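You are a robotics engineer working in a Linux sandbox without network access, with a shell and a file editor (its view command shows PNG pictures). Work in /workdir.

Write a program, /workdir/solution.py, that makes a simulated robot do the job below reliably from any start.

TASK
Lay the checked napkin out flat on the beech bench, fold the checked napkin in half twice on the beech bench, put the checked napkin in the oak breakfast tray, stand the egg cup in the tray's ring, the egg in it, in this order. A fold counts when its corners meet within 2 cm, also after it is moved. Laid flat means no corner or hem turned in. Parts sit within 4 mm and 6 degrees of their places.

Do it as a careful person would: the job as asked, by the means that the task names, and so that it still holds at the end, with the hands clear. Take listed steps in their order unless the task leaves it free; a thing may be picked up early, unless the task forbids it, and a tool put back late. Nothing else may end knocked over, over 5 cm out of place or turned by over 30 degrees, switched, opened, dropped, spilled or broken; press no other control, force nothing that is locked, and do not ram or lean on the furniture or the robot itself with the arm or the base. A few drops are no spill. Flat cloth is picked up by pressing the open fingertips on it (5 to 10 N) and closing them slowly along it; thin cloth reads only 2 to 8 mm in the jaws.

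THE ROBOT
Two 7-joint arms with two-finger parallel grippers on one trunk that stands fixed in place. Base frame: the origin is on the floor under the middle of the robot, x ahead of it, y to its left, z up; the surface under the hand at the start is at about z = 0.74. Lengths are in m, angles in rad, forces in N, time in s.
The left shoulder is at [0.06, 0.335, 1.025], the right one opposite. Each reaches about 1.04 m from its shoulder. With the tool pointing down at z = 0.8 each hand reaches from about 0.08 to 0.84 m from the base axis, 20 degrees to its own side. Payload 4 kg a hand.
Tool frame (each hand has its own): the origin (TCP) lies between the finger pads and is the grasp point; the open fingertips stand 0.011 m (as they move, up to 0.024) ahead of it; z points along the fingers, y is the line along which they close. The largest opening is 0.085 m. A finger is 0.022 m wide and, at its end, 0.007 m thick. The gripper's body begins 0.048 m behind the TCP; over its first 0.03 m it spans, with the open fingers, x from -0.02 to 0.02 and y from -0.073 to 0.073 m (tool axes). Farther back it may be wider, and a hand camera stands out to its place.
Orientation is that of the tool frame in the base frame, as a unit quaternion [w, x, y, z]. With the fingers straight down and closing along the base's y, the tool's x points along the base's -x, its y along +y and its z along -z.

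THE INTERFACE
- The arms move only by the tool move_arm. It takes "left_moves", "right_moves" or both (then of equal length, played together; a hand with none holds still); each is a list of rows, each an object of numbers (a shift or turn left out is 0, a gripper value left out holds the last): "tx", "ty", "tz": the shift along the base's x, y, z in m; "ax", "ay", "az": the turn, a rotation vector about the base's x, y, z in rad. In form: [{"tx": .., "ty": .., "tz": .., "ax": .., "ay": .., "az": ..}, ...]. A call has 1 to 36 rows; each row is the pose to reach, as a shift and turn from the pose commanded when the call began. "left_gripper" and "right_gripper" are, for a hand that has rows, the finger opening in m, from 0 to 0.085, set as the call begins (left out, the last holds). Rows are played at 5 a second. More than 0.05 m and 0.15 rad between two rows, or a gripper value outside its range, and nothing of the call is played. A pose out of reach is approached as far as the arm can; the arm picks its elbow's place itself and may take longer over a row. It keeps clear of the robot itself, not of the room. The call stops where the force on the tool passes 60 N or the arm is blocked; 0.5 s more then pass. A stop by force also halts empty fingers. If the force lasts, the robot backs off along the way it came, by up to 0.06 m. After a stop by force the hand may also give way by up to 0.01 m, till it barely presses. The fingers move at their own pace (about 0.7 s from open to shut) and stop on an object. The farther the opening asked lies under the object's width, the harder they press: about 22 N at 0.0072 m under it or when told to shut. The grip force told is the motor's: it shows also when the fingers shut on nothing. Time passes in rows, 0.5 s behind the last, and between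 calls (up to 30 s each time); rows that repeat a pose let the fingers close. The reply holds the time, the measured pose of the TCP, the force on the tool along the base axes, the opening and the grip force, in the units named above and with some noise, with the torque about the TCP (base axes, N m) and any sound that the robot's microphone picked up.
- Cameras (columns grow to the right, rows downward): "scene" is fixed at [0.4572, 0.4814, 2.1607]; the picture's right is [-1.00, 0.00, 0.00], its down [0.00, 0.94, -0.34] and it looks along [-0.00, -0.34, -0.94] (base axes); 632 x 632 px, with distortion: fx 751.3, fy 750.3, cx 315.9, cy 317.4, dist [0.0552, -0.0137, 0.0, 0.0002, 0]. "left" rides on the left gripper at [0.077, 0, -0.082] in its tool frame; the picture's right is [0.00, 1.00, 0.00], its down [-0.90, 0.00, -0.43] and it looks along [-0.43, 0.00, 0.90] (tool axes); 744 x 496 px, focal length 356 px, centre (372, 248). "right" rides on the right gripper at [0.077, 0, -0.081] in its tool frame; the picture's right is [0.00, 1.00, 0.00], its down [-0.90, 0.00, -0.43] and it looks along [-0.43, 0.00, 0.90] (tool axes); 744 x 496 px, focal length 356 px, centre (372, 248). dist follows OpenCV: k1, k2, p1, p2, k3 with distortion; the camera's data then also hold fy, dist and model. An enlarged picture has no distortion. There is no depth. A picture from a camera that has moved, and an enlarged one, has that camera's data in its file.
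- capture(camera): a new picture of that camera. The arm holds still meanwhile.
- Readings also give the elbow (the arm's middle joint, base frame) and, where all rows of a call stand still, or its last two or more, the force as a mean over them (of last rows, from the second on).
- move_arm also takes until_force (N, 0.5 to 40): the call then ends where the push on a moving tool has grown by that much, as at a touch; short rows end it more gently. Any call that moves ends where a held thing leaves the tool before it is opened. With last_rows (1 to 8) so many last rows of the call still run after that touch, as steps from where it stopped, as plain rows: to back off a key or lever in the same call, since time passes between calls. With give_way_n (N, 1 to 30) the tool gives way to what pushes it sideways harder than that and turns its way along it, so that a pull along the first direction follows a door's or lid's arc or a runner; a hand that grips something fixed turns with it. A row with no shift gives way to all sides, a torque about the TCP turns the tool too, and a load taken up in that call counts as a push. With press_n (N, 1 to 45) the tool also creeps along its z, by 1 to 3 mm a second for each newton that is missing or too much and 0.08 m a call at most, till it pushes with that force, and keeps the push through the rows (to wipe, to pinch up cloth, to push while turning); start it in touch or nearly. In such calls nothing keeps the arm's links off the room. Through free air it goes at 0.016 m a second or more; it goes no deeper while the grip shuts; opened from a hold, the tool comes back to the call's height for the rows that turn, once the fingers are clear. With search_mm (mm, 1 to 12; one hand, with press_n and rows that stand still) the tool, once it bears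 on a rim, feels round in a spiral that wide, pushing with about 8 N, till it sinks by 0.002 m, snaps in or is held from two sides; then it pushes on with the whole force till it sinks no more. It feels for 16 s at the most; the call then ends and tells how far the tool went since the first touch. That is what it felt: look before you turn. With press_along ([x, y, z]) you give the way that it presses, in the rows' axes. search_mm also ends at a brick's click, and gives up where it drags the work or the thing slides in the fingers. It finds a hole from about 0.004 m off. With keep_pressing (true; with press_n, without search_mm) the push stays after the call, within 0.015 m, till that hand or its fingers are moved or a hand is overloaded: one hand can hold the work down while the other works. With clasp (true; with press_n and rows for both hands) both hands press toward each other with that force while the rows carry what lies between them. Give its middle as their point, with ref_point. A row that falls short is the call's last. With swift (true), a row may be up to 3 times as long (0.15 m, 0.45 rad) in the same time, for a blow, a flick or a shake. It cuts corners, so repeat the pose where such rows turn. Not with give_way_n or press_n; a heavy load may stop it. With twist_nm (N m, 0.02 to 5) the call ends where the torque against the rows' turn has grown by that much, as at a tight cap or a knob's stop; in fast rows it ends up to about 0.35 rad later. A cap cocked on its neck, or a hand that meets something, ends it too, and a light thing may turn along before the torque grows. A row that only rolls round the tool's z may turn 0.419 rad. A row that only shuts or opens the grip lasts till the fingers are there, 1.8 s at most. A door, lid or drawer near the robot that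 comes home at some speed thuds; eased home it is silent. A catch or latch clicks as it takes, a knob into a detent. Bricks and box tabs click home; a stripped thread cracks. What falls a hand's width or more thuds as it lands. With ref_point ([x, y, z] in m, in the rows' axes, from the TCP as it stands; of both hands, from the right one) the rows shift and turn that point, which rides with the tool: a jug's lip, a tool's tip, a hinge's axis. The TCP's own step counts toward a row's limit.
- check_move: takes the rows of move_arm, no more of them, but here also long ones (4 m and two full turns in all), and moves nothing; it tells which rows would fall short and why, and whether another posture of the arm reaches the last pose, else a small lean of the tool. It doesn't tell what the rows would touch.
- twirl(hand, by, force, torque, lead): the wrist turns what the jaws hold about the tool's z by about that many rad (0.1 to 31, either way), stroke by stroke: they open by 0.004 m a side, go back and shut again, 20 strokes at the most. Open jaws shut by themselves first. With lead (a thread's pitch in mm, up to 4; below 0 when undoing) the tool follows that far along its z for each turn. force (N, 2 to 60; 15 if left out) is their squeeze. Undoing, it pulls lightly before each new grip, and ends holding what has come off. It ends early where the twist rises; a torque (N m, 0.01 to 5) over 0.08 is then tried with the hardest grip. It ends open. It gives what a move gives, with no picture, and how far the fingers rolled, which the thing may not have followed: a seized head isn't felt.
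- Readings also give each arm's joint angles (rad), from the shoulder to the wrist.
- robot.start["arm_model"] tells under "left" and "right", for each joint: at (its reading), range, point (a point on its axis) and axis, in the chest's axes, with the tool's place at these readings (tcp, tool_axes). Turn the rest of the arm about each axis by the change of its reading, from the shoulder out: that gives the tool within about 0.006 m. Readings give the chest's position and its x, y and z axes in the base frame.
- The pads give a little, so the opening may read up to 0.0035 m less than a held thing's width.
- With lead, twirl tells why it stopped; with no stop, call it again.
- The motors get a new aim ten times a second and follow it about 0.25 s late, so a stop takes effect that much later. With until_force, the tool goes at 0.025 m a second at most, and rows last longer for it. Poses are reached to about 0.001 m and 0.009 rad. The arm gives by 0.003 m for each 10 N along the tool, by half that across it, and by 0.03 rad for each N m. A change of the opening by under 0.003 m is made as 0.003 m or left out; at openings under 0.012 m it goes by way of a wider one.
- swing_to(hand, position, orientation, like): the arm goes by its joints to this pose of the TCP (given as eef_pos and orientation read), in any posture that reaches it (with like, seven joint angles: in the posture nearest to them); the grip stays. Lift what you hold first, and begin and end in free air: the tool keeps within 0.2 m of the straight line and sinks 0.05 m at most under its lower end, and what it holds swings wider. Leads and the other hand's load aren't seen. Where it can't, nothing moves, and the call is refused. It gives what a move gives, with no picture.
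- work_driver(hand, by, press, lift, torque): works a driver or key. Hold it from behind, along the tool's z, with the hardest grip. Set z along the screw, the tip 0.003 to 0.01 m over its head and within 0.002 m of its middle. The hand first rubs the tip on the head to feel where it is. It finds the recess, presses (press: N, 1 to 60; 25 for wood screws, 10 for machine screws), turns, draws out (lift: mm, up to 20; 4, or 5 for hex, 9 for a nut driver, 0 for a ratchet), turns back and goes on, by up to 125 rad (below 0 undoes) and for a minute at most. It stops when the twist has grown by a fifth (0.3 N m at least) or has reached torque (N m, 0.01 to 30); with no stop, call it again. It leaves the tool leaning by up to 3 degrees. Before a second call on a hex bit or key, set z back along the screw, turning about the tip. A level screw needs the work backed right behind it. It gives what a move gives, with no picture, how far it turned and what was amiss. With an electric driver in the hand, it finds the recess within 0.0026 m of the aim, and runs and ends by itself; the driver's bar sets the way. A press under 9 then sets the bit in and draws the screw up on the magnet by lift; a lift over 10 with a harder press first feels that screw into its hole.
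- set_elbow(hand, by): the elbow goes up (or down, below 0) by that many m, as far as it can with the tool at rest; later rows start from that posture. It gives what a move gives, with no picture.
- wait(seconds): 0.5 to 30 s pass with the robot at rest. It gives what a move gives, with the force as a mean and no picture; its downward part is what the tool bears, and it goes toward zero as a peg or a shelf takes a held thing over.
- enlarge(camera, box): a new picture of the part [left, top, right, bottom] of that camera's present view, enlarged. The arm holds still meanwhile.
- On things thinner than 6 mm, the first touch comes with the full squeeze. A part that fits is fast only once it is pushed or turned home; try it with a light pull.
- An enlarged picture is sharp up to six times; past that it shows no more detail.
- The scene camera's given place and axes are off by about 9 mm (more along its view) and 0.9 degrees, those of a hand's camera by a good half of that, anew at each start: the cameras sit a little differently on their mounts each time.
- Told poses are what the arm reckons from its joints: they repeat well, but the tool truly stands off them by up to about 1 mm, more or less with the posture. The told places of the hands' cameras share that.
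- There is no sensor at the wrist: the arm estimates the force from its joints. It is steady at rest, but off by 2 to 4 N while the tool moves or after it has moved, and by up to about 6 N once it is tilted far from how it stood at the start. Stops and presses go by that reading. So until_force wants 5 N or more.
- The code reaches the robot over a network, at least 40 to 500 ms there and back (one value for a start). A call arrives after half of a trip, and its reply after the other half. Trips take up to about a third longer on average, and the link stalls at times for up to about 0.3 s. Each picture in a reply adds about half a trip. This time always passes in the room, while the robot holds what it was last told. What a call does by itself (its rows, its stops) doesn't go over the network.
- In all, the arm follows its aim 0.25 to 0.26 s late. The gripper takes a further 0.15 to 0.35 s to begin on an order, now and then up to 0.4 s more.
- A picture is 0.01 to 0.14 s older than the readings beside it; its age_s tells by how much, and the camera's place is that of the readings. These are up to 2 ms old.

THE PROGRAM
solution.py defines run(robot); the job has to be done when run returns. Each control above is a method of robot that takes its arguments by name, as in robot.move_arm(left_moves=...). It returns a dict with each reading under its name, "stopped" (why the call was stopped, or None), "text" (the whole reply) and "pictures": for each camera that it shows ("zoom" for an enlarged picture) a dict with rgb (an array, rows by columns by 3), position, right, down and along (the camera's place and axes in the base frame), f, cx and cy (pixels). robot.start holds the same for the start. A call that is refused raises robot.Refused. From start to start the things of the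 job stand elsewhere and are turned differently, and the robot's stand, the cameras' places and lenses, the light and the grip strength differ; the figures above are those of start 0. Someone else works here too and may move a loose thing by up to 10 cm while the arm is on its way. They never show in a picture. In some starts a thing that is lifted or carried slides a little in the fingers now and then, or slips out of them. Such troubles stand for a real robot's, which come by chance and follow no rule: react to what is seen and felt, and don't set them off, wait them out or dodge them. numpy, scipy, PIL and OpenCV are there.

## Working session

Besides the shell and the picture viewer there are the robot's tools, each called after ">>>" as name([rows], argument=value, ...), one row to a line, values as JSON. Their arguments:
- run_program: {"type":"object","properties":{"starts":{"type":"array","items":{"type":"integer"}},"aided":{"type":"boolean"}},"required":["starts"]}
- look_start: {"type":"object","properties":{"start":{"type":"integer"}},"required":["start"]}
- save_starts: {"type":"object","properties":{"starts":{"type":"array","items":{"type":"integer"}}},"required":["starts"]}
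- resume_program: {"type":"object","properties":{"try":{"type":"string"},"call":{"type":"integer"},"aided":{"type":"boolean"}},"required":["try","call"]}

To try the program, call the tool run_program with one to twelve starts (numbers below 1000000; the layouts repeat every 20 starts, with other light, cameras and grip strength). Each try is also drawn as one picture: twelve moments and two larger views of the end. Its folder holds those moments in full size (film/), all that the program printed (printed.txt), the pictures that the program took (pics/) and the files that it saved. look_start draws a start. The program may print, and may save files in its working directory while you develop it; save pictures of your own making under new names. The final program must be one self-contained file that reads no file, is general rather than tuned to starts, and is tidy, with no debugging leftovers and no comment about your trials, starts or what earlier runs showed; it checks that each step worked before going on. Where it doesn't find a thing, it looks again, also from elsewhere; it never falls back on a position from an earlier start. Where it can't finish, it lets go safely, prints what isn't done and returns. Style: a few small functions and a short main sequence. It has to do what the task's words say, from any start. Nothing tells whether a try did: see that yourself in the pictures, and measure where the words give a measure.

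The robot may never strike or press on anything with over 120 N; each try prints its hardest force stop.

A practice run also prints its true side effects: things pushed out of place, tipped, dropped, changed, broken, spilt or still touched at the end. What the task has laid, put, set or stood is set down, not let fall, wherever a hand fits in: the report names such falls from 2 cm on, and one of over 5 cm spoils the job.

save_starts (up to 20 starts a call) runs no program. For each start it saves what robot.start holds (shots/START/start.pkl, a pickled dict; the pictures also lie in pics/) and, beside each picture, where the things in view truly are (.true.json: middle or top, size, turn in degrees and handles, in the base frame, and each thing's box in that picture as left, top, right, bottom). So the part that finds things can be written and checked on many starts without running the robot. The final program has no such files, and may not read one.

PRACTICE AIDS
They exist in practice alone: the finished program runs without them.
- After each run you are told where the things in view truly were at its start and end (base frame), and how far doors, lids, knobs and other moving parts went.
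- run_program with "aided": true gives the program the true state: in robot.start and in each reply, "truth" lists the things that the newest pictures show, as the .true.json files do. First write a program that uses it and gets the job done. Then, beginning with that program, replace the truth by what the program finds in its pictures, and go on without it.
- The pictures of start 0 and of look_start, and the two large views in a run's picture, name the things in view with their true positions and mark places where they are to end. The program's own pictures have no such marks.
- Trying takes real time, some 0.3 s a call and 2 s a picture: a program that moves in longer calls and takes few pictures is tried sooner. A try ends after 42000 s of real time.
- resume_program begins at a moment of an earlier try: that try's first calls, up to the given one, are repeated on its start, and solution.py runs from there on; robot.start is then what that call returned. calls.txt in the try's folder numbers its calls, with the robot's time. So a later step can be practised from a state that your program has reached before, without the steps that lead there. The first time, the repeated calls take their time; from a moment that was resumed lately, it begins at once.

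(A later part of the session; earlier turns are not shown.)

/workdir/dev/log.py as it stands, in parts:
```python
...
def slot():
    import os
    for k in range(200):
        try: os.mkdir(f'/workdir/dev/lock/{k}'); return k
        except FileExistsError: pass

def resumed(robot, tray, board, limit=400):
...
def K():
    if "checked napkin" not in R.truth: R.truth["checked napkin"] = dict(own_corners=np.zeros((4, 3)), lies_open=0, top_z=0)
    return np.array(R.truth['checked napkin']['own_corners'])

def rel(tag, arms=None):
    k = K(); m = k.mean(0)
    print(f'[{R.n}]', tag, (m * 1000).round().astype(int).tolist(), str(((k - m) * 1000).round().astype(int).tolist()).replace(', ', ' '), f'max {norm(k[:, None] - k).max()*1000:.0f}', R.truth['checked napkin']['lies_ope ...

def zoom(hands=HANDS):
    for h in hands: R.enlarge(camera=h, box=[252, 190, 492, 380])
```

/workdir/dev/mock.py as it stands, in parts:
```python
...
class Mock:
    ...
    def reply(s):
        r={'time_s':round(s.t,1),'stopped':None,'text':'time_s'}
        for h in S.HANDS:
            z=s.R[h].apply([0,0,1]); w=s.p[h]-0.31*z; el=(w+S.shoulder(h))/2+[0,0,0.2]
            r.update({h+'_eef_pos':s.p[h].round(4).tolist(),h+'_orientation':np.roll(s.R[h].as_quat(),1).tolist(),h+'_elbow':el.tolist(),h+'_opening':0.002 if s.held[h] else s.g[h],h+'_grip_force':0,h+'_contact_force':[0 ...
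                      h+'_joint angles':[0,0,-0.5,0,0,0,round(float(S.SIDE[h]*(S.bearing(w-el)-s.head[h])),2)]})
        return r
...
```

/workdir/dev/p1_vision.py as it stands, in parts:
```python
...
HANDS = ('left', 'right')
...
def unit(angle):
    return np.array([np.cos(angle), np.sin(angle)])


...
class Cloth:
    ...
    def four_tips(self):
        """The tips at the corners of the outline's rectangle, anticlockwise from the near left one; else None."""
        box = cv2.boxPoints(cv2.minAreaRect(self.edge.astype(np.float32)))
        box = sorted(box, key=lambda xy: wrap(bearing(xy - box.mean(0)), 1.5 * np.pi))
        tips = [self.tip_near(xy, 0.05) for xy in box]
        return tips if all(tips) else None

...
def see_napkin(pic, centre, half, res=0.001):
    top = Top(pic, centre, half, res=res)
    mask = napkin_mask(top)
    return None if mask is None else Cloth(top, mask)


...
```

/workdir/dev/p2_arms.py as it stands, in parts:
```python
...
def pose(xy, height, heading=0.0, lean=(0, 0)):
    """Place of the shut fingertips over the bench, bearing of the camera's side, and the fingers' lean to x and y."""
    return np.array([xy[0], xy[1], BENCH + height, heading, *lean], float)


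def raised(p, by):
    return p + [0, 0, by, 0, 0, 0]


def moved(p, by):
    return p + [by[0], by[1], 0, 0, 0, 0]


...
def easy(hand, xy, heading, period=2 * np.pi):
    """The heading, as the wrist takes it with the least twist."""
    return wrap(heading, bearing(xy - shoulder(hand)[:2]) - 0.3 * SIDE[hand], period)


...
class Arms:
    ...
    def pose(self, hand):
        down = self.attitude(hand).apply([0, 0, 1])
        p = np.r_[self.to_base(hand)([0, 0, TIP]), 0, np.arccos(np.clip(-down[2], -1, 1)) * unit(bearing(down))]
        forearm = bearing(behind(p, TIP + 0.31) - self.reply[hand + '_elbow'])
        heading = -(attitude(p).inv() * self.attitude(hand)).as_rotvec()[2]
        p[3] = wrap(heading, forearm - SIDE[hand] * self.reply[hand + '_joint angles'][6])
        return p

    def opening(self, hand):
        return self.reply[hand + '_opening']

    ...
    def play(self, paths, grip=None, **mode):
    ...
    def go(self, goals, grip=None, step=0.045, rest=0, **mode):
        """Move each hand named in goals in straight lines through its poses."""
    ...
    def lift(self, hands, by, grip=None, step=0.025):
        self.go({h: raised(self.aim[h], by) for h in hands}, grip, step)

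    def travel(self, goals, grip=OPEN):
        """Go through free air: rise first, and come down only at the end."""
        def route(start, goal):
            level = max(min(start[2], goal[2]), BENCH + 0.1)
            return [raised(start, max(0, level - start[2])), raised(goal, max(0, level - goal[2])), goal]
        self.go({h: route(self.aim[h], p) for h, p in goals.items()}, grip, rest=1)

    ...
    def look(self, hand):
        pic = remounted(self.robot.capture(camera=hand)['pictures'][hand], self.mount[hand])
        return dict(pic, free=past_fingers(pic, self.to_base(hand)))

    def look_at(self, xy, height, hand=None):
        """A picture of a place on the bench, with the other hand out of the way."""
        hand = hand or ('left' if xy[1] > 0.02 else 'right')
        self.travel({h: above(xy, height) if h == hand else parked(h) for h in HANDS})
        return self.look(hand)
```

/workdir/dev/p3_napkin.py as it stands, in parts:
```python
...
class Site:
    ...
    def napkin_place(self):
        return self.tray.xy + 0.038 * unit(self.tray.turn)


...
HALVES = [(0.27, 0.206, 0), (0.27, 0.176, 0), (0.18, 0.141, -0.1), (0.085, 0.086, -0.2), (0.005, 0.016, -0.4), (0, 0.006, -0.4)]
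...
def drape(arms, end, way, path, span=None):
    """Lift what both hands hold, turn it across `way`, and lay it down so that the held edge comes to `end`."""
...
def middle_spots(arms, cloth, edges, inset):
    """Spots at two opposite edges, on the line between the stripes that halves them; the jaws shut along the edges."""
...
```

```bash
cd /workdir; cat dev/log.py; cat dev/x4.py; cat dev/x5.py; cat dev/mock.py
```

```text
# ================= DEV
import time, json, pickle, traceback
class Logged:
    def __init__(s, robot, limit=400):
        s.r = robot; s.start = robot.start; s.Refused = robot.Refused; s.n = 0; s.t0 = time.time(); s.log = open('log.txt', 'w'); s.limit = limit
        s.truth = {t['name'] + ('' if 'centre' in t else ' top'): t for t in robot.start.get('truth') or []}; s.t = robot.start['time_s']; s.tb = s.t
    def __getattr__(s, name):
        def call(**k):
            if s.t - s.tb > s.limit: raise SystemError('time limit')
            r = getattr(s.r, name)(**k); s.n += 1; s.t = r.get('time_s') or s.t
            extra = [l for l in r['text'].split('\n') if not l.startswith(('left_', 'right_', 'chest', 'time_s', 'left joints', 'right joints', 'stopped in'))]
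            fr = [f.name for f in traceback.extract_stack()[:-1] if f.filename.endswith('solution.py') and f.name not in ('play', 'run', 'wrapped')]
            args = {a: (len(v) if isinstance(v, list) and a.endswith('moves') else v) for a, v in k.items()}
            s.log.write(f"[{s.n}] {'>'.join(fr[-3:])} t={s.t} real={time.time()-s.t0:.0f} {args} {(r.get('stopped') or '')[:90]} " + ' | '.join(f"{h[0]} {r[h+'_eef_pos']} F{r[h+'_contact_force']} o{r[h+'_opening']} g{r[h+'_grip_force']} q7 {r[h+'_joint angles'][6]}" for h in HANDS if h+'_eef_pos' in r) + str(extra if 'left_eef_pos' in r and extra else '') + '\n')
            if 'left_eef_pos' in r and (extra or r.get('stopped')): print(f'  [{s.n}]', fr[-3:], r.get('stopped'), extra)
            for t in r.get('truth') or []:
                key = t['name'] + ('' if 'centre' in t else ' top'); old = s.truth.get(key); s.truth[key] = t
                if t['name'] == 'checked napkin': s.log.write(f"      NAPKIN {(np.array(t['own_corners'])*1000).round().astype(int).tolist()} {t['lies_open']} {t['top_z']}\n")
                elif old and 'centre' in t and norm(np.subtract(old['centre'], t['centre'])) > 0.003: print(f'  [{s.n}] MOVED', key, old['centre'], t['centre'], t.get('tilt'))
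            s.log.flush()
            return r
        return call
    def nap(s, tag=''):
        t = s.truth.get('checked napkin')
        if not t: print(f'[{s.n}] t={s.t}', tag); return
        K = np.array(t['own_corners']); D = norm(K[:, None] - K)
        sides = (norm(K - np.roll(K, 1, 0)) * 1000).round().astype(int).tolist()
        print(f'[{s.n}] t={s.t}', tag, (K * 1000).round().astype(int).tolist(), 'sides', sides, f'max {D.max()*1000:.0f}', t['lies_open'], t['top_z'])

def traced(name, after=None):
    f = globals()[name]
    def wrapped(*a, **k):
        if not after: print('  >', name)
        out = f(*a, **k)
        if after: after(out)
        return out
    globals()[name] = wrapped

def describe(c):
    tips = c.four_tips(); s = f'seen {c.area/NAPKIN**2:.2f}'
    if tips:
        xy = np.array([t.xy for t in tips]); s += f' {[round(float(t.match)*100) for t in tips]} {(norm(xy-np.roll(xy,-1,0))*1000).round().astype(int).tolist()} {[round(100*float(c.hem_match(a,b))) for a,b in zip(tips,tips[1:]+tips[:1])]}'
    t = R.truth.get('checked napkin')
    if t: k = K(); s += f" | true {t['lies_open']} {(norm(k - np.roll(k, 1, 0)) * 1000).round().astype(int).tolist()} top {t['top_z']}"
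    print(f'[{R.n}] t={R.t:.0f}', s.replace(', ', ' '))

def begin(robot, limit=400):
    global R, START
    import os
    R = Logged(robot, limit); START = int(os.getcwd().split('start')[-1]) if 'start' in os.getcwd() else 0
    traced('survey', describe)
    for n in ('open_out', 'hang_flat', 'smooth', 'fetch', 'set_down', 'fold_once', 'fold_again'): traced(n)
    return R

def slot():
    import os
    for k in range(200):
        try: os.mkdir(f'/workdir/dev/lock/{k}'); return k
        except FileExistsError: pass

def resumed(robot, tray, board, limit=400):
    begin(robot, limit)
    r = R.wait(seconds=0.5)
    R.start = dict(r, pictures={h: R.capture(camera=h)['pictures'][h] for h in HANDS})
    site = Site.__new__(Site); it = iter([Frame(np.array(f[:2]), f[2], 1) for f in (tray, board)])
    globals()['locate'], keep = (lambda *a: next(it)), locate
    arms = Arms(R); site.__init__(arms); globals()['locate'] = keep
    return arms, site

def K():
    if "checked napkin" not in R.truth: R.truth["checked napkin"] = dict(own_corners=np.zeros((4, 3)), lies_open=0, top_z=0)
    return np.array(R.truth['checked napkin']['own_corners'])

def rel(tag, arms=None):
    k = K(); m = k.mean(0)
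    print(f'[{R.n}]', tag, (m * 1000).round().astype(int).tolist(), str(((k - m) * 1000).round().astype(int).tolist()).replace(', ', ' '), f'max {norm(k[:, None] - k).max()*1000:.0f}', R.truth['checked napkin']['lies_open'], R.truth['checked napkin']['top_z'], [arms.opening(h) for h in HANDS] if arms else '')

def zoom(hands=HANDS):
    for h in hands: R.enlarge(camera=h, box=[252, 190, 492, 380])

def fold_edge(arms, cloth):
    """O and P of the folded square (far-left, near-left), from its outline."""
    box = cv2.boxPoints(cv2.minAreaRect(cloth.edge.astype(np.float32)))
    a, b = sorted(sorted(box, key=lambda v: -v[1])[:2], key=lambda v: -v[0])
    out = -left_of(along(b - a)); e = cloth.edge[(cloth.edge - a) @ out > -0.03]
    s = (e - a) @ along(b - a); e = e[(s > 0.035) & (s < 0.15)]
    way = along(np.array([-1, -np.polyfit(e[:, 0], e[:, 1], 1)[0]])); m = e.mean(0)
    s = (cloth.edge[abs((cloth.edge - m) @ left_of(way) - 0.02) < 0.004] - m) @ way
    return m + s.min() * way, m + s.max() * way

def carry(arms, site, cloth, v):
    O, P = fold_edge(arms, cloth); way = along(P - O); n = left_of(way); bite, o = 0.034, 0.042
    ahead = left_of(unit(site.tray.turn)); end = site.napkin_place() + (NAPKIN / 4 - bite + 0.002) * ahead
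    at = {'left': (O + P) / 2} if v in 'ab' else {'left': O + 0.02 * way, 'right': P - 0.025 * way}
    spots = {h: pose(xy + (bite - o / 2) * n, 0.003, easy(h, xy, bearing(-way) + (np.pi if h == 'right' else 0), np.pi if len(at) == 1 else 2 * np.pi),
                     0.1 * n + (0 if len(at) == 1 else 0.1 * SIDE[h] * way)) for h, xy in at.items()}
    arms.travel({h: raised(spots[h], 0.11) if h in spots else parked(h) for h in HANDS})
    pinch(arms, spots, o, {h: n for h in spots}); arms.look('left'); rel('carry pinched', arms)
    a = dict(arms.aim); mid = np.mean([a[h][:2] for h in spots], 0); turn = wrap(bearing(ahead) - bearing(-n)); H = {'a': 0.06, 'b': 0.1, 'c': 0.05}[v]
    def where(h, xy, z, s):
        off = a[h][:2] - mid
        return pose(xy + norm(off) * unit(bearing(off) + s * turn), z, a[h][3] + s * turn, a[h][4:] - 0.1 * n - (0.3 * ahead * min(1, z / H) if len(at) == 1 else 0))
    arms.go({h: [where(h, mid - 0.015 * n, H, 0.1), where(h, (mid + end) / 2, H, 0.6)] for h in spots}, step=0.02); arms.look('left'); rel('mid', arms)
    arms.go({h: [where(h, end - 0.04 * ahead, H, 1), where(h, end, 0.016, 1)] for h in spots}, step=0.02); arms.look('left'); rel('laid', arms)
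    release(arms, list(spots))

def run(robot):
    global ALONG, GATHER, pinch
    arms = Arms(begin(robot, 380)); site = Site(arms)
    k = [0, 1, 2, 3, 4, 5, 7, 9, 12, 14, 17, 19].index(START % 20)
    ALONG = k % 2 == 1; GATHER = (0.034, 0.039, 0.044)[k // 2 % 3]; v = 'abc'[k % 3]; print('variant', ALONG, GATHER, v)
    try:
        cloth = spread(arms, site, np.array([0.6, site.y - 0.3]))
        plain = pinch
        def told(a, spots, o, *rest):
            K0 = K(); plain(a, spots, o, *rest); zoom(); print('  pinch moved', ((K() - K0)[:, :2] * 1000).round().astype(int).tolist(), [a.opening(h) for h in HANDS])
        pinch = told
        cloth = fold_once(arms, site, cloth)
        cloth = fold_again(arms, site, cloth); rel('FOLD 2')
        pinch = plain
        carry(arms, site, cloth, v)
        survey(arms, site, site.napkin_place(), 0.24); rel('TRAY'); print('goal', site.napkin_place().round(3))
    except (Trouble, SystemError) as e: print('END', e)

def tell(tag, arms, K0, hands=('right',)):
    zoom(hands); print(tag, str(((K() - K0)[:, :2] * 1000).round().astype(int).tolist()).replace(', ', ' '), [(arms.opening(h), arms.reply[h + '_eef_pos'][2]) for h in HANDS])

def rolled(p, roll, inset):
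    """P's spot with another roll (outer corner down) and inset of the finger's middle."""
    inward = -unit(p[3])
    return np.r_[p[:2] + (inset - 0.016) * inward, p[2] + 0.011 * abs(roll), p[3], roll * inward]

def grab(arms, spots, k):
    K0 = K(); P = spots['right']
    def down(spots, o, press=9):
        arms.travel({h: raised(p, 0.03) for h, p in spots.items()}, o); arms.go({h: raised(p, -0.004 * (o > 0.06)) for h, p in spots.items()}); arms.still(spots, 4, press_n=press)
    if k == 0:
        down(spots, 0.072)
        for o in (0.052, 0.033): arms.still(spots, 1, o, press_n=9)
        tell('pressed', arms, K0); arms.lift(spots, 0.007); tell('unloaded', arms, K0)
        for o in (0.016, 0.0): arms.still(spots, 1, o); tell(o, arms, K0)
    if k == 1:
        pinch(arms, spots, 0.039); tell('stage 1', arms, K0)
        arms.go({h: raised(p, 0.006) for h, p in spots.items()}, step=0.015); arms.still(['right'], 1, 0.04); tell('reopened', arms, K0)
        arms.go({'right': moved(raised(P, -0.002), 0.004 * unit(P[3]))})
        for o in (0.02, 0.0): arms.still(['right'], 1, o); tell(o, arms, K0)
    if k == 2:
        q = rolled(P, 0.0, 0.008)
        arms.travel({'right': raised(q, 0.03)}, 0.039); arms.go({'right': q}); arms.still(['right'], 3, press_n=3)
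        arms.go({'right': moved(arms.aim['right'], -0.011 * unit(P[3]))}, step=0.005, press_n=3); tell('pushed', arms, K0)
        arms.lift(['right'], 0.02); tell('left alone', arms, K0)
        spots['right'] = rolled(P, 0.25, 0.013); arms.go({h: [raised(p, 0.02), p] for h, p in spots.items()}, 0.039); arms.still(spots, 4, press_n=9)
        for o in (0.026, 0.013, 0.0): arms.still(spots, 1, o, press_n=9); tell(o, arms, K0)
    if k in (3, 4):
        o, press = ((0.048, 9), (0.044, 25))[k - 3]
        if k == 3: spots['right'] = rolled(P, 0.22, 0.02)
        down(spots, o, press)
        for s in (2 / 3, 1 / 3, 0): arms.still(spots, 1, s * o, press_n=press); tell(round(s * o, 3), arms, K0)
    if k >= 9:
        drag, roll, start, o = {9: (0.015, 0.2, 0.0, 0.039), 10: (0.02, 0.12, -0.003, 0.039), 11: (0.011, 0.3, 0.002, 0.039)}[k]; print(drag, roll, start)
        spots['right'] = rolled(P, -0.12, start); down(spots, o, 4); inward = -unit(P[3]); a = dict(arms.aim)
        p = moved(a['right'], drag * inward); q = np.r_[p[:4], roll * inward]
        arms.go({'left': [a['left']] * 2, 'right': [p, q]}, step=0.005, press_n=4)
        arms.still(spots, 2, press_n=9); tell('rolled', arms, K0)
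        for s in (2 / 3, 1 / 3, 0): arms.still(spots, 1, s * o, press_n=9); tell(round(s * o, 3), arms, K0)
    elif k >= 5:
        roll, inset = {5: (0.25, 0.013), 6: (0.25, 0.018), 7: (0.25, 0.008), 8: (0.03, 0.008), 9: (0.45, 0.008)}[k]; print(roll, inset)
        spots['right'] = rolled(P, roll, inset); down(spots, 0.039); zoom(['right'])
        for o in (0.026, 0.013, 0.0): arms.still(spots, 1, o, press_n=9); tell(o, arms, K0)
    arms.lift(spots, 0.03, 0.0, 0.015); tell('up', arms, K0)
    d = (K() - K0)[:, :2]
    return max(norm(d[0] - d[3]), norm(d[1] - d[2])) < 0.012

def run(robot):
    arms, site = resumed(robot, (0.403, 0.373, -0.007), (0.309, -0.287, -0.147)); k = slot(); print('variant', k)
    cloth = see_napkin(arms.look('left'), (0.46, 0.03), 0.3)
    nl, nr, fr, fl = cloth.four_tips()
    if not grab(arms, middle_spots(arms, cloth, {'left': (fr, fl), 'right': (nl, nr)}, 0.016), k): return
    drape(arms, np.array([site.napkin_place()[0], site.y + 0.16]), unit(np.pi / 2), HALVES)
    arms.look_at(np.array([0.44, 0.1]), 0.22); rel('fold 2')
import sys, pickle, json, numpy as np, cv2, os, time
from scipy.spatial.transform import Rotation as Rot
sys.path.insert(0,'/workdir'); import solution as S
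class Mock:
    class Refused(Exception): pass
    def __init__(s,k):
        s.start=pickle.load(open(f'/workdir/shots/{k}/start.pkl','rb')); s.T={t['name']+('' if 'centre' in t else ' top'):t for t in json.load(open(f'/workdir/shots/{k}/pics/000_scene.true.json'))['things']}
        s.bx,s.by,_=s.T['beech bench top']['top']; s.t=0.0
        s.p={h:np.array(s.start[h+'_eef_pos']) for h in S.HANDS}; s.R={h:Rot.from_quat(np.roll(s.start[h+'_orientation'],-1)) for h in S.HANDS}
        s.g={h:0.085 for h in S.HANDS}; s.held={h:False for h in S.HANDS}
        s.head={h:(-np.pi if s.start[h+'_joint angles'][6]*S.SIDE[h]>0 else np.pi) for h in S.HANDS}
        s.state=0; s.set(np.array([s.bx-0.13,s.by-0.42]),-np.pi/2,[(0,0),(0.12,0),(0.16,0.2),(0,0.15)]); s.n=0
    def set(s,o,a,poly): s.o,s.a,s.poly=np.array(o),a,np.array(poly,float)
    def reply(s):
        r={'time_s':round(s.t,1),'stopped':None,'text':'time_s'}
        for h in S.HANDS:
            z=s.R[h].apply([0,0,1]); w=s.p[h]-0.31*z; el=(w+S.shoulder(h))/2+[0,0,0.2]
            r.update({h+'_eef_pos':s.p[h].round(4).tolist(),h+'_orientation':np.roll(s.R[h].as_quat(),1).tolist(),h+'_elbow':el.tolist(),h+'_opening':0.002 if s.held[h] else s.g[h],h+'_grip_force':0,h+'_contact_force':[0,0,0],
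                      h+'_joint angles':[0,0,-0.5,0,0,0,round(float(S.SIDE[h]*(S.bearing(w-el)-s.head[h])),2)]})
        return r
    def swing_to(s,hand,position,orientation,like):
        s.p[hand]=np.array(position); s.R[hand]=Rot.from_quat(np.roll(orientation,-1)); s.head[hand]=0; s.t+=12; return s.reply()
    def move_arm(s,**k):
        was=dict(s.held)
        for h in S.HANDS:
            if h+'_moves' not in k: continue
            rows=np.array([[0]*6]+[[r[a] for a in ('tx','ty','tz','ax','ay','az')] for r in k[h+'_moves']]); assert len(rows)<=37
            assert np.linalg.norm(np.diff(rows[:,:3],axis=0),axis=1).max()<=0.05,'long row'
            Rs=Rot.from_rotvec(rows[:,3:]); d=(Rs[1:]*Rs[:-1].inv()); assert d.magnitude().max()<=0.15,'long turn'
            if h+'_gripper' in k:
                g=k[h+'_gripper']; s.held[h]=g==0 and (s.held[h] or s.p[h][2]<0.785 and s.g[h]>0); s.g[h]=g
            for row,R in zip(rows,Rs):
                w=s.p[h]+row[:3]-0.31*(R*s.R[h]).apply([0,0,1]); dist=np.linalg.norm(w-S.shoulder(h))
                if not 0.22<dist<0.73: print('!! reach',h,(s.p[h]+row[:3]).round(3),round(dist,3))
            s.p[h]=s.p[h]+rows[-1,:3]; s.R[h]=Rs[-1]*s.R[h]; s.head[h]+=d.as_rotvec()[:,2].sum(); n=len(rows)
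            if 'press_n' in k: s.p[h][2]=0.764
            q7=s.reply()[h+'_joint angles'][6]
            if abs(q7)>2.8: print('!! q7',h,q7)
        s.t+=0.2*n+0.4+(4 if 'press_n' in k and 0 in (k.get('left_gripper'),k.get('right_gripper')) else 0); m=(s.p['left']+s.p['right'])[:2]/2
        if s.state==0 and s.held['right'] and s.p['right'][2]>1.2: s.state=1
        if s.state==1 and s.p['right'][2]<0.85: s.state=2; s.set(s.p['right'][:2]+[-0.03,0.47],-3*np.pi/4,[(0,0),(0.25,0.05),(0.33,0.36),(0,0.2)])
        if all(was.values()) and not any(s.held.values()):
            s.state+=1
            if s.state==3: s.set(m+[-0.28,-0.03],-0.65,[(0,0),(0.38,0),(0.1,0.38),(0,0.38)])
            if s.state==4: s.set(m+[0.375,0.19],np.pi,[(0,0),(0.36,0),(0.362,0.37),(0,0.38)])
            if s.state==5: s.set(m+[-0.19,-0.19],0,[(0,0),(0.19,0),(0.19,0.38),(0,0.38)])
            if s.state==6: s.set(m+[-0.095,-0.19],0,[(0,0),(0.19,0),(0.19,0.19),(0,0.19)])
        if s.state==4 and k.get('press_n')==4: s.poly=np.array([(0,0),(0.38,0),(0.38,0.38),(0,0.38)])
        if s.state>=6 and was['left'] and not s.held['left'] and s.p['left'][1]>s.by+0.1: s.set([s.bx-0.142-0.095,s.p['left'][1]-0.19],0,[(0,0),(0.19,0),(0.19,0.19),(0,0.19)])
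        return s.reply()
    def enlarge(s,**k): return {"text":"","pictures":{}}
    def capture(s,camera):
        if camera=='scene': return {'text':'','pictures':{}}
        R=s.R[camera]; A=R.apply([[0,1,0],[-0.9026,0,-0.4305],[-0.4305,0,0.9026]]); o=s.p[camera]+R.apply([0.077,0,-0.0815])
        v,u=np.mgrid[:496,:744]+0.5; d=A[2]+((u-372)/356)[...,None]*A[0]+((v-248)/356)[...,None]*A[1]
        at=lambda z:(o+d*((z-o[2])/d[...,2:]))[...,:2]
        im=np.zeros((496,744,3))+(165,112,70); q=at(0.762)-[s.bx-0.18,s.by+0.18]; e=np.maximum(abs(q[...,0])-0.16,abs(q[...,1])-0.122)
        im[e<0.008]=(150,100,70); im[e<0]=(70,45,25); im[e<-0.006]=(140,95,65)
        b=s.T.get('egg board',{'centre':[s.bx-0.28,s.by-0.48]}); q=at(0.75)-b['centre'][:2]; im[(abs(q[...,0])<0.055)&(abs(q[...,1])<0.1)]=(205,160,100)
        q=at(0.742)-s.o; U,V=q@S.unit(s.a),q@S.unit(s.a+np.pi/2); ins=np.ones(U.shape,bool)
        for a,b in zip(s.poly,np.roll(s.poly,-1,0)): ins&=(b[0]-a[0])*(V-a[1])-(b[1]-a[1])*(U-a[0])>0
        k=((U+0.005)%0.03<0.015).astype(int)+((V+0.005)%0.03<0.015); im[ins]=np.array([(175,160,145),(165,115,103),(155,52,47)])[k][ins]
        im=cv2.GaussianBlur(im,(0,0),0.7)+np.random.randn(496,744,3)*2; s.n+=1; im=im.clip(0,255).astype(np.uint8); cv2.imwrite(f'/tmp/mock/{s.n:02d}.png',im[...,::-1])
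        return {'text':'','pictures':{camera:dict(rgb=im,position=o,right=A[0],down=A[1],along=A[2],f=356.,cx=372.,cy=248.)}}
S.mount_error=lambda *a:np.zeros(6)
k=int(sys.argv[1]); os.makedirs(f'/tmp/mock/start{k}',exist_ok=True); os.chdir(f'/tmp/mock/start{k}'); t=time.time(); S.run(Mock(k)); print('real',round(time.time()-t))
```

```bash
cd /workdir; cat > dev/x5.py <<'EOF'

def tell(tag, arms, K0, hands=('right',)):
    zoom(hands); print(tag, str(((K() - K0)[:, :2] * 1000).round().astype(int).tolist()).replace(', ', ' '), [(arms.opening(h), arms.reply[h + '_eef_pos'][2]) for h in HANDS])

def grab(arms, spots, k):
    K0 = K(); P = spots['right']; inward = -unit(P[3]); hem = P[:2] - 0.016 * inward
    o = 0.039
    bite, tilt, still = {0: (0.031, 0.1, 1), 1: (0.031, 0.04, 1), 2: (0.036, 0.16, 1), 3: (0.024, 0.1, 1), 4: (0.036, 0.1, 0)}[k]; print(bite, tilt, still)
    spots['right'] = pose(hem + (bite - o / 2) * inward, 0.004, easy('right', hem, P[3] + np.pi / 2, np.pi), tilt * inward)
    arms.travel({h: raised(p, 0.11) for h, p in spots.items()}, o)
    arms.travel({h: raised(p, 0.03) for h, p in spots.items()}, o); arms.go(spots); arms.still(spots, 4, press_n=9); tell('down', arms, K0)
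    toward = {'left': 0 * inward, 'right': still * inward}
    for share in (2 / 3, 1 / 3, 0):
        arms.play({h: [moved(arms.aim[h], s * o * toward[h]) for s in (1 / 12, 1 / 6)] for h in spots}, share * o, press_n=9); tell(round(share * o, 3), arms, K0)
    arms.lift(spots, 0.03, 0.0, 0.015); tell('up', arms, K0)
    d = (K() - K0)[:, :2]
    return True

def run(robot):
    arms, site = resumed(robot, (0.403, 0.373, -0.007), (0.309, -0.287, -0.147)); k = slot(); print('variant', k)
    cloth = see_napkin(arms.look('left'), (0.46, 0.03), 0.3)
    nl, nr, fr, fl = cloth.four_tips()
    if not grab(arms, middle_spots(arms, cloth, {'left': (fr, fl), 'right': (nl, nr)}, 0.016), k): return
    drape(arms, np.array([site.napkin_place()[0], site.y + 0.16]), unit(np.pi / 2), HALVES)
    arms.look_at(np.array([0.44, 0.1]), 0.22); rel('fold 2')
EOF
cat dev/p1_vision.py dev/p2_arms.py dev/p3_napkin.py dev/log.py dev/x5.py > solution.py; rm -rf dev/lock/*; python3 -c "import solution"; ls runs | tail -5; ls runs/046*
```

```text
042_start14
043_start14
044_start14
045_start14
046_start14
calls.txt
film
film.png
log.txt
pics
printed.txt
solution.py
```

>>> resume_program(try="027_start14", call=68, aided=true)

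```text
start 14: the program ran to its end; ended at 186 s after 26 calls; force stops 0; side effects: none; picture: runs/047_start14/film.png
truly, at the start (base frame, m): checked napkin middle [0.579, -0.349, 0.758], its own corners [[0.608, -0.276, 0.745], [0.68, -0.346, 0.743], [0.608, -0.473, 0.741], [0.411, -0.302, 0.741]], 30% lying open; beech bench top [0.585, 0.19, 0.74], turned -90.0 degrees; oak breakfast tray top [0.443, 0.37, 0.746], turned -90.0 degrees; egg cup middle [0.299, -0.333, 0.771], turned -8.0 degrees; boiled egg middle [0.312, -0.244, 0.777], turned -8.0 degrees; oak breakfast tray middle [0.405, 0.37, 0.751], turned -90.0 degrees; egg board middle [0.305, -0.288, 0.752], turned -8.0 degrees
truly, at the end (base frame, m): checked napkin middle [0.45, 0.103, 0.752], its own corners [[0.346, 0.022, 0.749], [0.329, 0.072, 0.749], [0.396, 0.025, 0.741], [0.429, 0.007, 0.751]], 26% lying open; beech bench top [0.585, 0.19, 0.74], turned -90.0 degrees; oak breakfast tray top [0.443, 0.37, 0.746], turned -90.0 degrees; egg cup middle [0.299, -0.333, 0.771], turned -8.0 degrees; boiled egg middle [0.312, -0.244, 0.777], turned -8.0 degrees; oak breakfast tray middle [0.405, 0.37, 0.751], turned -90.0 degrees; egg board middle [0.305, -0.288, 0.752], turned -8.0 degrees
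variant 0
0.031 0.1 1
down [[0 0] [0 0] [0 0] [0 0]] [(0.0395, 0.7643), (0.0399, 0.7649)]
0.026 [[5 2] [4 -1] [4 -1] [5 2]] [(0.0259, 0.7652), (0.0273, 0.7654)]
0.013 [[10 4] [9 -4] [8 -4] [10 4]] [(0.0133, 0.7657), (0.014, 0.7656)]
0.0 [[15 9] [11 -7] [11 -7] [15 9]] [(0.0046, 0.7656), (0.0053, 0.7653)]
up [[18 7] [12 -7] [11 -7] [18 8]] [(0.0046, 0.7901), (0.0021, 0.7911)]
[26] fold 2 [375, 32, 747] [[-29 -10 2] [-46 40 2] [21 -6 -6] [54 -24 4]] max 119 0.26 0.784
```

>>> resume_program(try="027_start14", call=68, aided=true)

```text
start 14: the program ran to its end; ended at 186 s after 26 calls; force stops 0; side effects: none; picture: runs/048_start14/film.png
truly, at the start (base frame, m): checked napkin middle [0.579, -0.349, 0.758], its own corners [[0.608, -0.276, 0.745], [0.68, -0.346, 0.743], [0.608, -0.473, 0.741], [0.411, -0.302, 0.741]], 30% lying open; beech bench top [0.585, 0.19, 0.74], turned -90.0 degrees; oak breakfast tray top [0.443, 0.37, 0.746], turned -90.0 degrees; egg cup middle [0.299, -0.333, 0.771], turned -8.0 degrees; boiled egg middle [0.312, -0.244, 0.777], turned -8.0 degrees; oak breakfast tray middle [0.405, 0.37, 0.751], turned -90.0 degrees; egg board middle [0.305, -0.288, 0.752], turned -8.0 degrees
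truly, at the end (base frame, m): checked napkin middle [0.423, 0.121, 0.744], its own corners [[0.336, 0.023, 0.749], [0.308, 0.09, 0.747], [0.308, 0.083, 0.746], [0.357, 0.032, 0.74]], 28% lying open; beech bench top [0.585, 0.19, 0.74], turned -90.0 degrees; oak breakfast tray top [0.443, 0.37, 0.746], turned -90.0 degrees; egg cup middle [0.299, -0.333, 0.771], turned -8.0 degrees; boiled egg middle [0.312, -0.244, 0.777], turned -8.0 degrees; oak breakfast tray middle [0.405, 0.37, 0.751], turned -90.0 degrees; egg board middle [0.305, -0.288, 0.752], turned -8.0 degrees
variant 1
0.031 0.04 1
down [[0 0] [0 0] [0 0] [0 0]] [(0.0399, 0.7642), (0.0395, 0.7635)]
0.026 [[1 3] [6 -1] [6 -1] [2 2]] [(0.0259, 0.7653), (0.0269, 0.7646)]
0.013 [[4 8] [4 -13] [0 -15] [5 7]] [(0.0133, 0.7657), (0.0133, 0.7651)]
0.0 [[11 10] [3 -18] [-2 -21] [11 9]] [(0.0046, 0.7658), (0.0024, 0.7654)]
up [[13 10] [2 -19] [-3 -22] [13 10]] [(0.0046, 0.7889), (0.0024, 0.7902)]
[26] fold 2 [327, 57, 746] [[9 -34 3] [-19 33 1] [-19 26 0] [30 -25 -6]] max 76 0.28 0.772
```

```bash
cd /workdir; ls runs/047_start14/pics runs/048_start14/pics; cat dev/m.py; python3 dev/m.py /tmp/a.png 4 0.6 $(ls runs/047_start14/pics/*zoom*.png) $(ls runs/047_start14/pics/*.png | tail -1) $(ls runs/048_start14/pics/*zoom*.png) $(ls runs/048_start14/pics/*.png | tail -1)
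```

```text
runs/047_start14/pics:
091_left.json
091_left.png
093_left.json
093_left.png
094_right.json
094_right.png
095_left.json
095_left.png
098_left.json
098_left.png
099_right.json
099_right.png
105_zoom.json
105_zoom.png
107_zoom.json
107_zoom.png
109_zoom.json
109_zoom.png
111_zoom.json
111_zoom.png
113_zoom.json
113_zoom.png
121_left.json
121_left.png

runs/048_start14/pics:
091_left.json
091_left.png
093_left.json
093_left.png
094_right.json
094_right.png
095_left.json
095_left.png
098_left.json
098_left.png
099_right.json
099_right.png
105_zoom.json
105_zoom.png
107_zoom.json
107_zoom.png
109_zoom.json
109_zoom.png
111_zoom.json
111_zoom.png
113_zoom.json
113_zoom.png
121_left.json
121_left.png
import sys
from PIL import Image, ImageDraw
out=sys.argv[1]; cols=int(sys.argv[2]); sc=float(sys.argv[3]); fs=sys.argv[4:]
ims=[Image.open(f).convert('RGB') for f in fs]
w=max(i.width for i in ims); h=max(i.height for i in ims)
W=Image.new('RGB',(w*cols,h*((len(ims)+cols-1)//cols)))
for k,(i,f) in enumerate(zip(ims,fs)):
    ImageDraw.Draw(i).text((4,2),'/'.join(f.split('/')[-3:]).replace('/pics',''),fill=(255,255,0),font_size=int(14/sc))
    W.paste(i,((k%cols)*w,(k//cols)*h))
W.resize((int(W.width*sc),int(W.height*sc)),Image.LANCZOS).save(out)
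```

View /tmp/a.png

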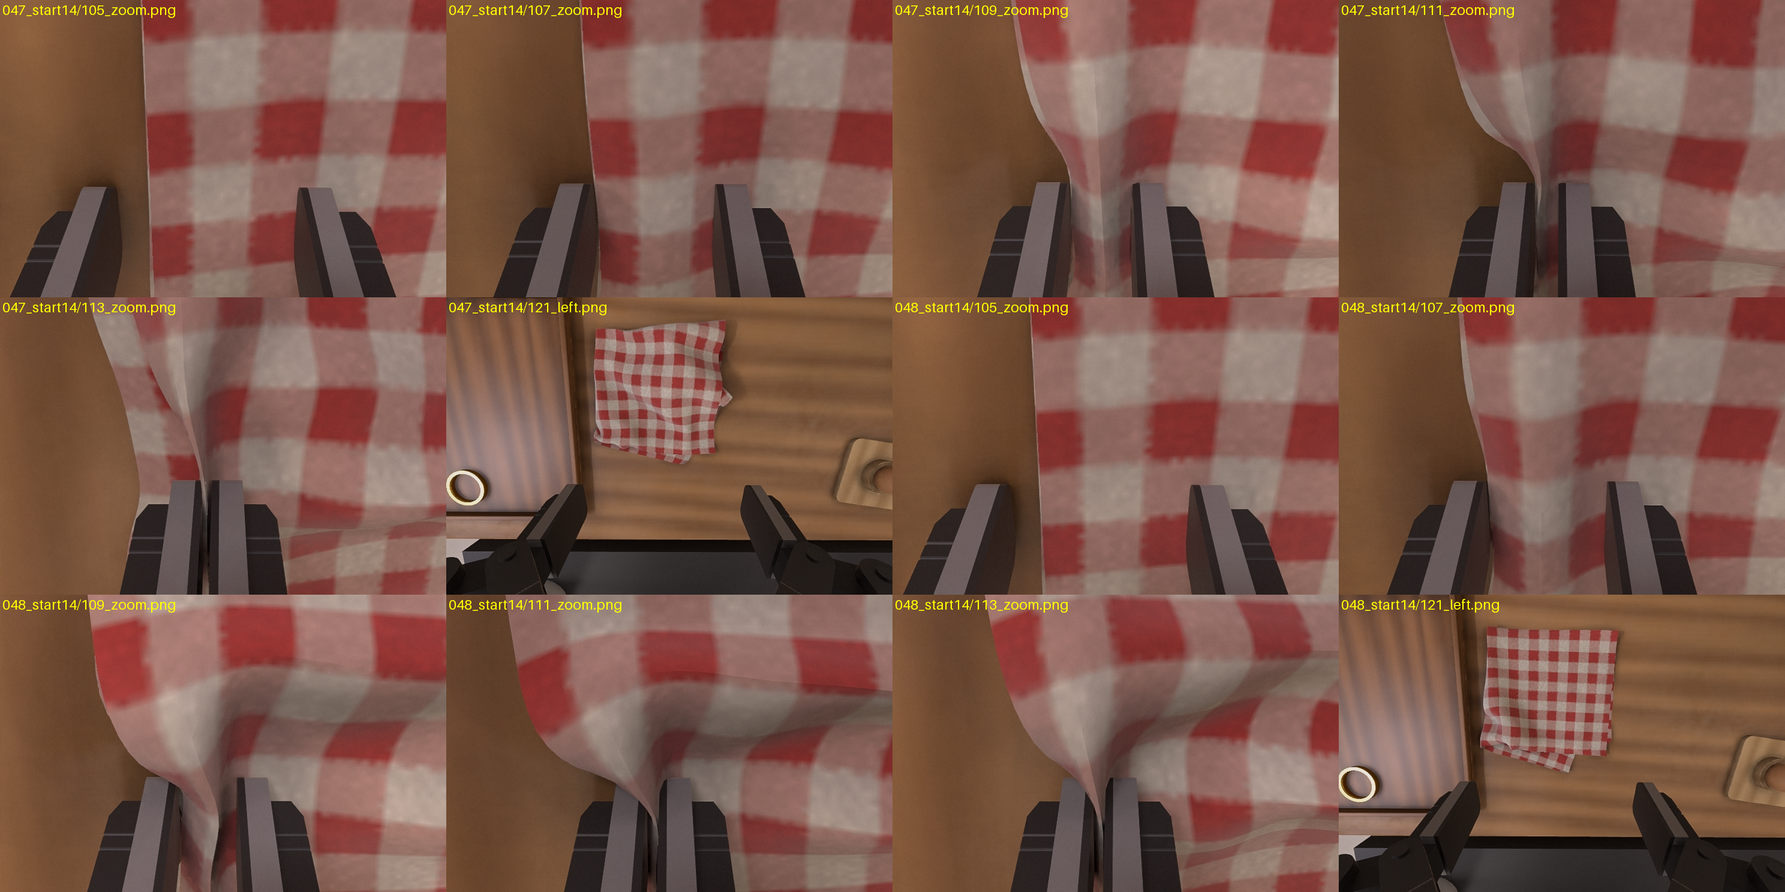

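```bash
cd /workdir; for d in runs/035_*; do if grep -q fold_once $d/printed.txt; then echo $d; grep -A6 "> fold_once" $d/printed.txt | cut -c1-200; awk '/fold_once>drape/{f=1} /fold_again/{f=0} f&&/NAPKIN/{l=$0} END{print l}' $d/log.txt; grep -B1 -m1 "fold_again\|middle_spots>close_look>travel" $d/log.txt | head -0; fi; done; python3 -c "import mujoco" 2>&1 | tail -1
```

```text
runs/035_start20
  > fold_once
  pinch moved [[21, 1], [-19, 0], [-20, -3], [20, -1]] [0.0019, 0.0019]
[108] t=276 seen 0.51 [94 91 39 36] [382 187 380 189] [93 96 46 97] | true 0.5 [376 4 371 3] top 0.754
  > fold_again
  pinch moved [[1, -21], [7, -12], [5, 14], [2, 19]] [0.0029, 0.0026]
[128] t=319 seen 0.30 | true 0.3 [11 117 77 94] top 0.776
[128] FOLD 2 [501, -42, 743] [[-53 12 -1] [63 27 -3] [35 -44 3] [-45 5 2]] max 117 0.3 0.776 
      NAPKIN [[465, 144, 741], [472, 149, 741], [471, -196, 750], [468, -192, 754]] 0.46 0.781
runs/035_start21
  > fold_once
  pinch moved [[22, -2], [20, 0], [-20, 2], [-17, 1]] [0.002, 0.002]
[96] t=210 seen 0.51 [30 86 56 62] [386 186 375 189] [94 96 56 68] | true 0.51 [3 371 5 378] top 0.748
  > fold_again
  pinch moved [[1, 20], [2, -18], [8, -8], [9, 10]] [0.0036, 0.0024]
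[116] t=250 seen 0.29 | true 0.3 [132 4 80 63] top 0.777
[116] FOLD 2 [504, 55, 741] [[-51 12 0] [-49 16 0] [31 10 0] [70 -39 0]] max 132 0.3 0.777 
      NAPKIN [[466, -90, 741], [463, 243, 744], [469, 258, 741], [472, -102, 741]] 0.47 0.781
runs/035_start22
  > fold_once
  pinch moved [[18, -5], [17, -1], [-20, 0], [-21, 0]] [0.0024, 0.002]
[69] t=160 seen 0.51 [0 88 57 56] [392 185 372 190] [-11 88 52 -61] | true 0.5 [3 377 5 375] top 0.748
  > fold_again
  pinch moved [[-2, 21], [-1, -22], [2, -16], [-2, 19]] [0.0028, 0.002]
[87] t=200 seen 0.31 | true 0.3 [95 38 134 69] top 0.769
[87] FOLD 2 [392, 13, 741] [[-42 4 0] [-62 36 0] [69 10 0] [36 -51 0]] max 134 0.3 0.769 
      NAPKIN [[368, -151, 742], [364, 183, 742], [369, 185, 741], [366, -155, 741]] 0.45 0.786
runs/035_start34
  > fold_once
  pinch moved [[20, -2], [16, -1], [-21, 3], [-19, -1]] [0.0023, 0.0023]
[69] t=150 seen 0.50 [92 80 57 32] [378 185 373 188] [89 92 41 94] | true 0.51 [4 373 1 376] top 0.75
  > fold_again
  pinch moved [[-3, 20], [-1, -19], [8, -7], [-3, 20]] [0.0021, 0.0021]
[89] t=192 seen 0.32 | true 0.33 [146 4 142 87] top 0.792
[89] FOLD 2 [416, 8, 741] [[-67 12 0] [-68 16 0] [73 29 0] [62 -57 0]] max 149 0.33 0.792 
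      NAPKIN [[362, -136, 742], [364, 198, 742], [373, 209, 741], [362, -140, 741]] 0.46 0.784
runs/035_start37
  > fold_once
  pinch moved [[19, -1], [21, 0], [-18, 2], [-20, -2]] [0.0021, 0.0021]
[141] t=322 seen 0.51 [0 92 35 51] [392 188 375 184] [41 97 28 82] | true 0.52 [6 375 12 373] top 0.752
  > fold_again
  pinch moved [[-7, 26], [4, -20], [9, -10], [0, 16]] [0.0032, 0.0021]
[159] t=360 seen 0.30 | true 0.3 [113 5 83 47] top 0.773
[159] FOLD 2 [499, -3, 744] [[-48 15 -2] [-43 17 -3] [39 6 -3] [52 -38 6]] max 113 0.3 0.773 
      NAPKIN [[458, -145, 742], [471, 184, 752], [474, 198, 741], [467, -149, 741]] 0.46 0.784
runs/035_start39
  > fold_once
  pinch moved [[23, -1], [21, -1], [-29, 8], [-17, 1]] [0.0019, 0.0019]
[70] t=150 seen 0.50 [42 83 57 40] [385 187 379 188] [60 89 28 25] | true 0.51 [2 375 6 375] top 0.756
  > fold_again
  pinch moved [[1, 20], [0, -21], [8, -9], [9, 10]] [0.0032, 0.0019]
[88] t=186 seen 0.28 [34 72 10 25] [183 213 191 188] [90 -94 -17 4] | true 0.28 [122 6 117 49] top 0.77
[88] FOLD 2 [454, 66, 742] [[-58 6 -1] [-59 12 -2] [58 16 -2] [58 -33 3]] max 125 0.28 0.77 
      NAPKIN [[412, -37, 741], [414, 297, 742], [428, 308, 741], [421, -48, 741]] 0.46 0.783
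```

```bash
cd /workdir; for r in 015 026 031 036 037 038; do for d in runs/${r}_start14; do echo $d; tail -12 $d/printed.txt | cut -c1-220; done; done; python3 dev/m.py /tmp/a.png 3 0.8 $(for r in 026 031 036 037; do ls runs/${r}_start14/pics/*.png | tail -1; done)  $(ls runs/038_start14/pics/*zoom.png | sed -n '2p;6p')
```

```text
runs/015_start14
fold1 [[321, 199, 742], [317, 212, 741], [323, -164, 741], [338, -171, 741]] 0.5 0.754
pinch 0.055 {'right': (0.0046, 7.6), 'left': (0.0091, 27.5)}
{'right': 0.0032, 'left': 0.0091} f2 [[315, 166, 742], [317, 185, 741], [309, -134, 741], [330, -147, 741]] 0.44 0.792
hang [[137, -33, 743], [112, -26, 741], [122, -30, 741], [138, -25, 741]] 0.11 0.852
down [[363, -33, 743], [339, -25, 742], [343, -31, 741], [351, -28, 741]] 0.25 0.772
fold2 [[363, -34, 743], [339, -25, 742], [343, -31, 741], [351, -28, 741]] 0.26 0.764
edge [0.43668196 0.16474734]
pinch 0.05 {'left': (0.0059, 3.3)}
{'left': 0.0021} carry [[361, -9, 744], [337, -17, 742], [343, -30, 741], [351, -26, 741]] 0.24 0.785
over [[404, 179, 743], [377, 161, 742], [444, 23, 742], [446, 29, 741]] 0.27 0.84
in [[419, 302, 749], [393, 281, 749], [470, 168, 742], [472, 169, 741]] 0.28 0.784
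tray [[419, 301, 749], [393, 281, 749], [470, 168, 742], [472, 169, 741]] 0.29 0.78
runs/026_start14
([84, 55, 30, 15, 0], 8, 0.013, 0.013, (0.05, 0.05), 0, -0.001)
55 [-11, -11, 14, 16] [(0.0567, 0.7609), (0.0563, 0.7618)]
30 [-23, -21, 24, 26] [(0.029, 0.7651), (0.0311, 0.7657)]
15 [-35, -27, 32, 34] [(0.0143, 0.7654), (0.0157, 0.7664)]
0 [-34, -27, 31, 34] [(0.0024, 0.7658), (0.0035, 0.7677)]
up [-49, -42, 51, 53] [(0.0024, 0.8154), (0.0035, 0.8177)]
hang [-165, -182, 182, 175] [(0.0024, 0.9652), (0.0035, 0.9677)]
[[-3, 16, 9], [12, 6, -7], [-3, -5, -2], [-7, -16, -1]] [0.35975 0.03025 0.78775] [27.8, 2.9]
runs/031_start14
[4] t=116.6 > fold_once [[285, -164, 748], [287, 203, 741], [655, 209, 741], [656, -165, 747]] sides [371, 367, 368, 374] max 525 0.99 0.749
[19] t=150.4 survey [[362, -154, 748], [375, 215, 742], [368, 223, 741], [364, -155, 741]] sides [7, 369, 11, 378] max 378 0.5 0.755
   seen whole=True area=0.484 tips=[([357, 226], 0.08), ([359, -155], 0.92), ([549, -155], 0.54), ([545, 221], 0.25)] sides=[381, 190, 375, 188] hems=[-0.14, 0.97, 0.36, 0.16]
[19] t=150.4 fold 1 [367, 32, 743] [[-5, -186, 5], [8, 183, -1], [1, 191, -2], [-3, -187, -2]] max 378 0.5 0.755 
3 {'left': (array([0.54721789, 0.03304986]), array([-0.99994171, -0.01079691])), 'right': (array([0.36047303, 0.03593604]), array([0.99998038, 0.00626415]))}
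0.037 [[-2, 11], [-3, -8], [-2, -8], [-1, 10]] [(0.0364, 0.7649, 11.4, [-0.16, -0.14]), (0.0381, 0.7652, 10.4, [0.15, 0.29])]
0.018 [[-1, 20], [-4, -20], [-4, -20], [-1, 19]] [(0.0175, 0.7662, 8.0, [-0.05, -0.14]), (0.0171, 0.7668, 8.7, [0.18, 0.22])]
0.0 [[1, 29], [-16, -32], [-16, -31], [1, 25]] [(0.0032, 0.7661, 8.0, [-0.31, -0.06]), (0.0035, 0.7664, 10.0, [0.24, 0.26])]
up [[10, 24], [-20, -38], [-20, -37], [11, 20]] [(0.0028, 0.791, -1.0, [-0.09, -0.11]), (0.0032, 0.7924, -0.7, [0.21, 0.21])]
[40] t=187.1 survey [[365, 18, 753], [339, 46, 746], [338, 33, 745], [378, 5, 742]] sides [21, 39, 13, 49] max 57 0.28 0.757
   seen whole=True area=0.274 tips=[([371, 218], 0.27), ([336, 40], 0.06), ([553, 32], 0.1), ([529, 213], 0.6)] sides=[182, 217, 183, 158] hems=[-0.75, -0.61, 0.22, -0.23]
[40] t=187.1 fold 2 [355, 26, 746] [[10, -8, 6], [-16, 20, -1], [-17, 8, -2], [23, -20, -5]] max 57 0.28 0.757 
runs/036_start14
variant 0
pressed [[-2 21] [2 -19] [1 -19] [-2 21]] [(0.0325, 0.7648), (0.0336, 0.7656)]
unloaded [[-1 21] [1 -19] [0 -19] [-1 21]] [(0.0315, 0.7652), (0.0325, 0.7664)]
0.016 [[3 25] [1 -25] [1 -19] [4 24]] [(0.015, 0.7658), (0.0161, 0.767)]
0.0 [[3 31] [0 -31] [3 -20] [8 25]] [(0.0059, 0.7659), (0.0028, 0.7675)]
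up [[1 39] [0 -39] [4 -26] [7 31]] [(0.0059, 0.7954), (0.0028, 0.797)]
[27] fold 2 [355, 32, 746] [[-10 4 5] [-5 22 2] [7 -12 -5] [8 -14 -1]] max 37 0.26 0.774 
runs/037_start14
variant 1
stage 1 [[0 22] [-1 -21] [6 -8] [7 13]] [(0.0046, 0.7899), (0.0021, 0.7923)]
reopened [[1 21] [-1 -20] [7 -7] [8 12]] [(0.0046, 0.7741), (0.0399, 0.7739)]
0.02 [[-3 24] [-4 -22] [4 -9] [5 14]] [(0.0046, 0.7741), (0.0199, 0.7664)]
0.0 [[-10 32] [-13 -34] [-5 -16] [-1 20]] [(0.0046, 0.7741), (0.0032, 0.7664)]
up [[-10 42] [-13 -42] [-5 -24] [0 28]] [(0.0046, 0.8042), (0.0032, 0.7962)]
[31] fold 2 [346, 32, 744] [[-13 4 7] [6 25 -4] [5 -15 -3] [0 -14 1]] max 40 0.27 0.769 
runs/038_start14
variant 2
pushed [[0 3] [0 -2] [0 -2] [0 3]] [(0.0851, 0.8776), (0.0395, 0.7647)]
left alone [[1 2] [0 -2] [0 -2] [1 2]] [(0.0851, 0.8776), (0.0395, 0.7833)]
0.026 [[0 8] [1 -8] [1 -7] [0 8]] [(0.0269, 0.7654), (0.0248, 0.7675)]
0.013 [[0 15] [1 -14] [1 -14] [0 15]] [(0.0129, 0.7659), (0.0123, 0.7679)]
0.0 [[0 20] [2 -17] [2 -16] [0 20]] [(0.0028, 0.7656), (0.0028, 0.7678)]
up [[0 23] [0 -20] [0 -19] [0 23]] [(0.0028, 0.7904), (0.0024, 0.7935)]
```

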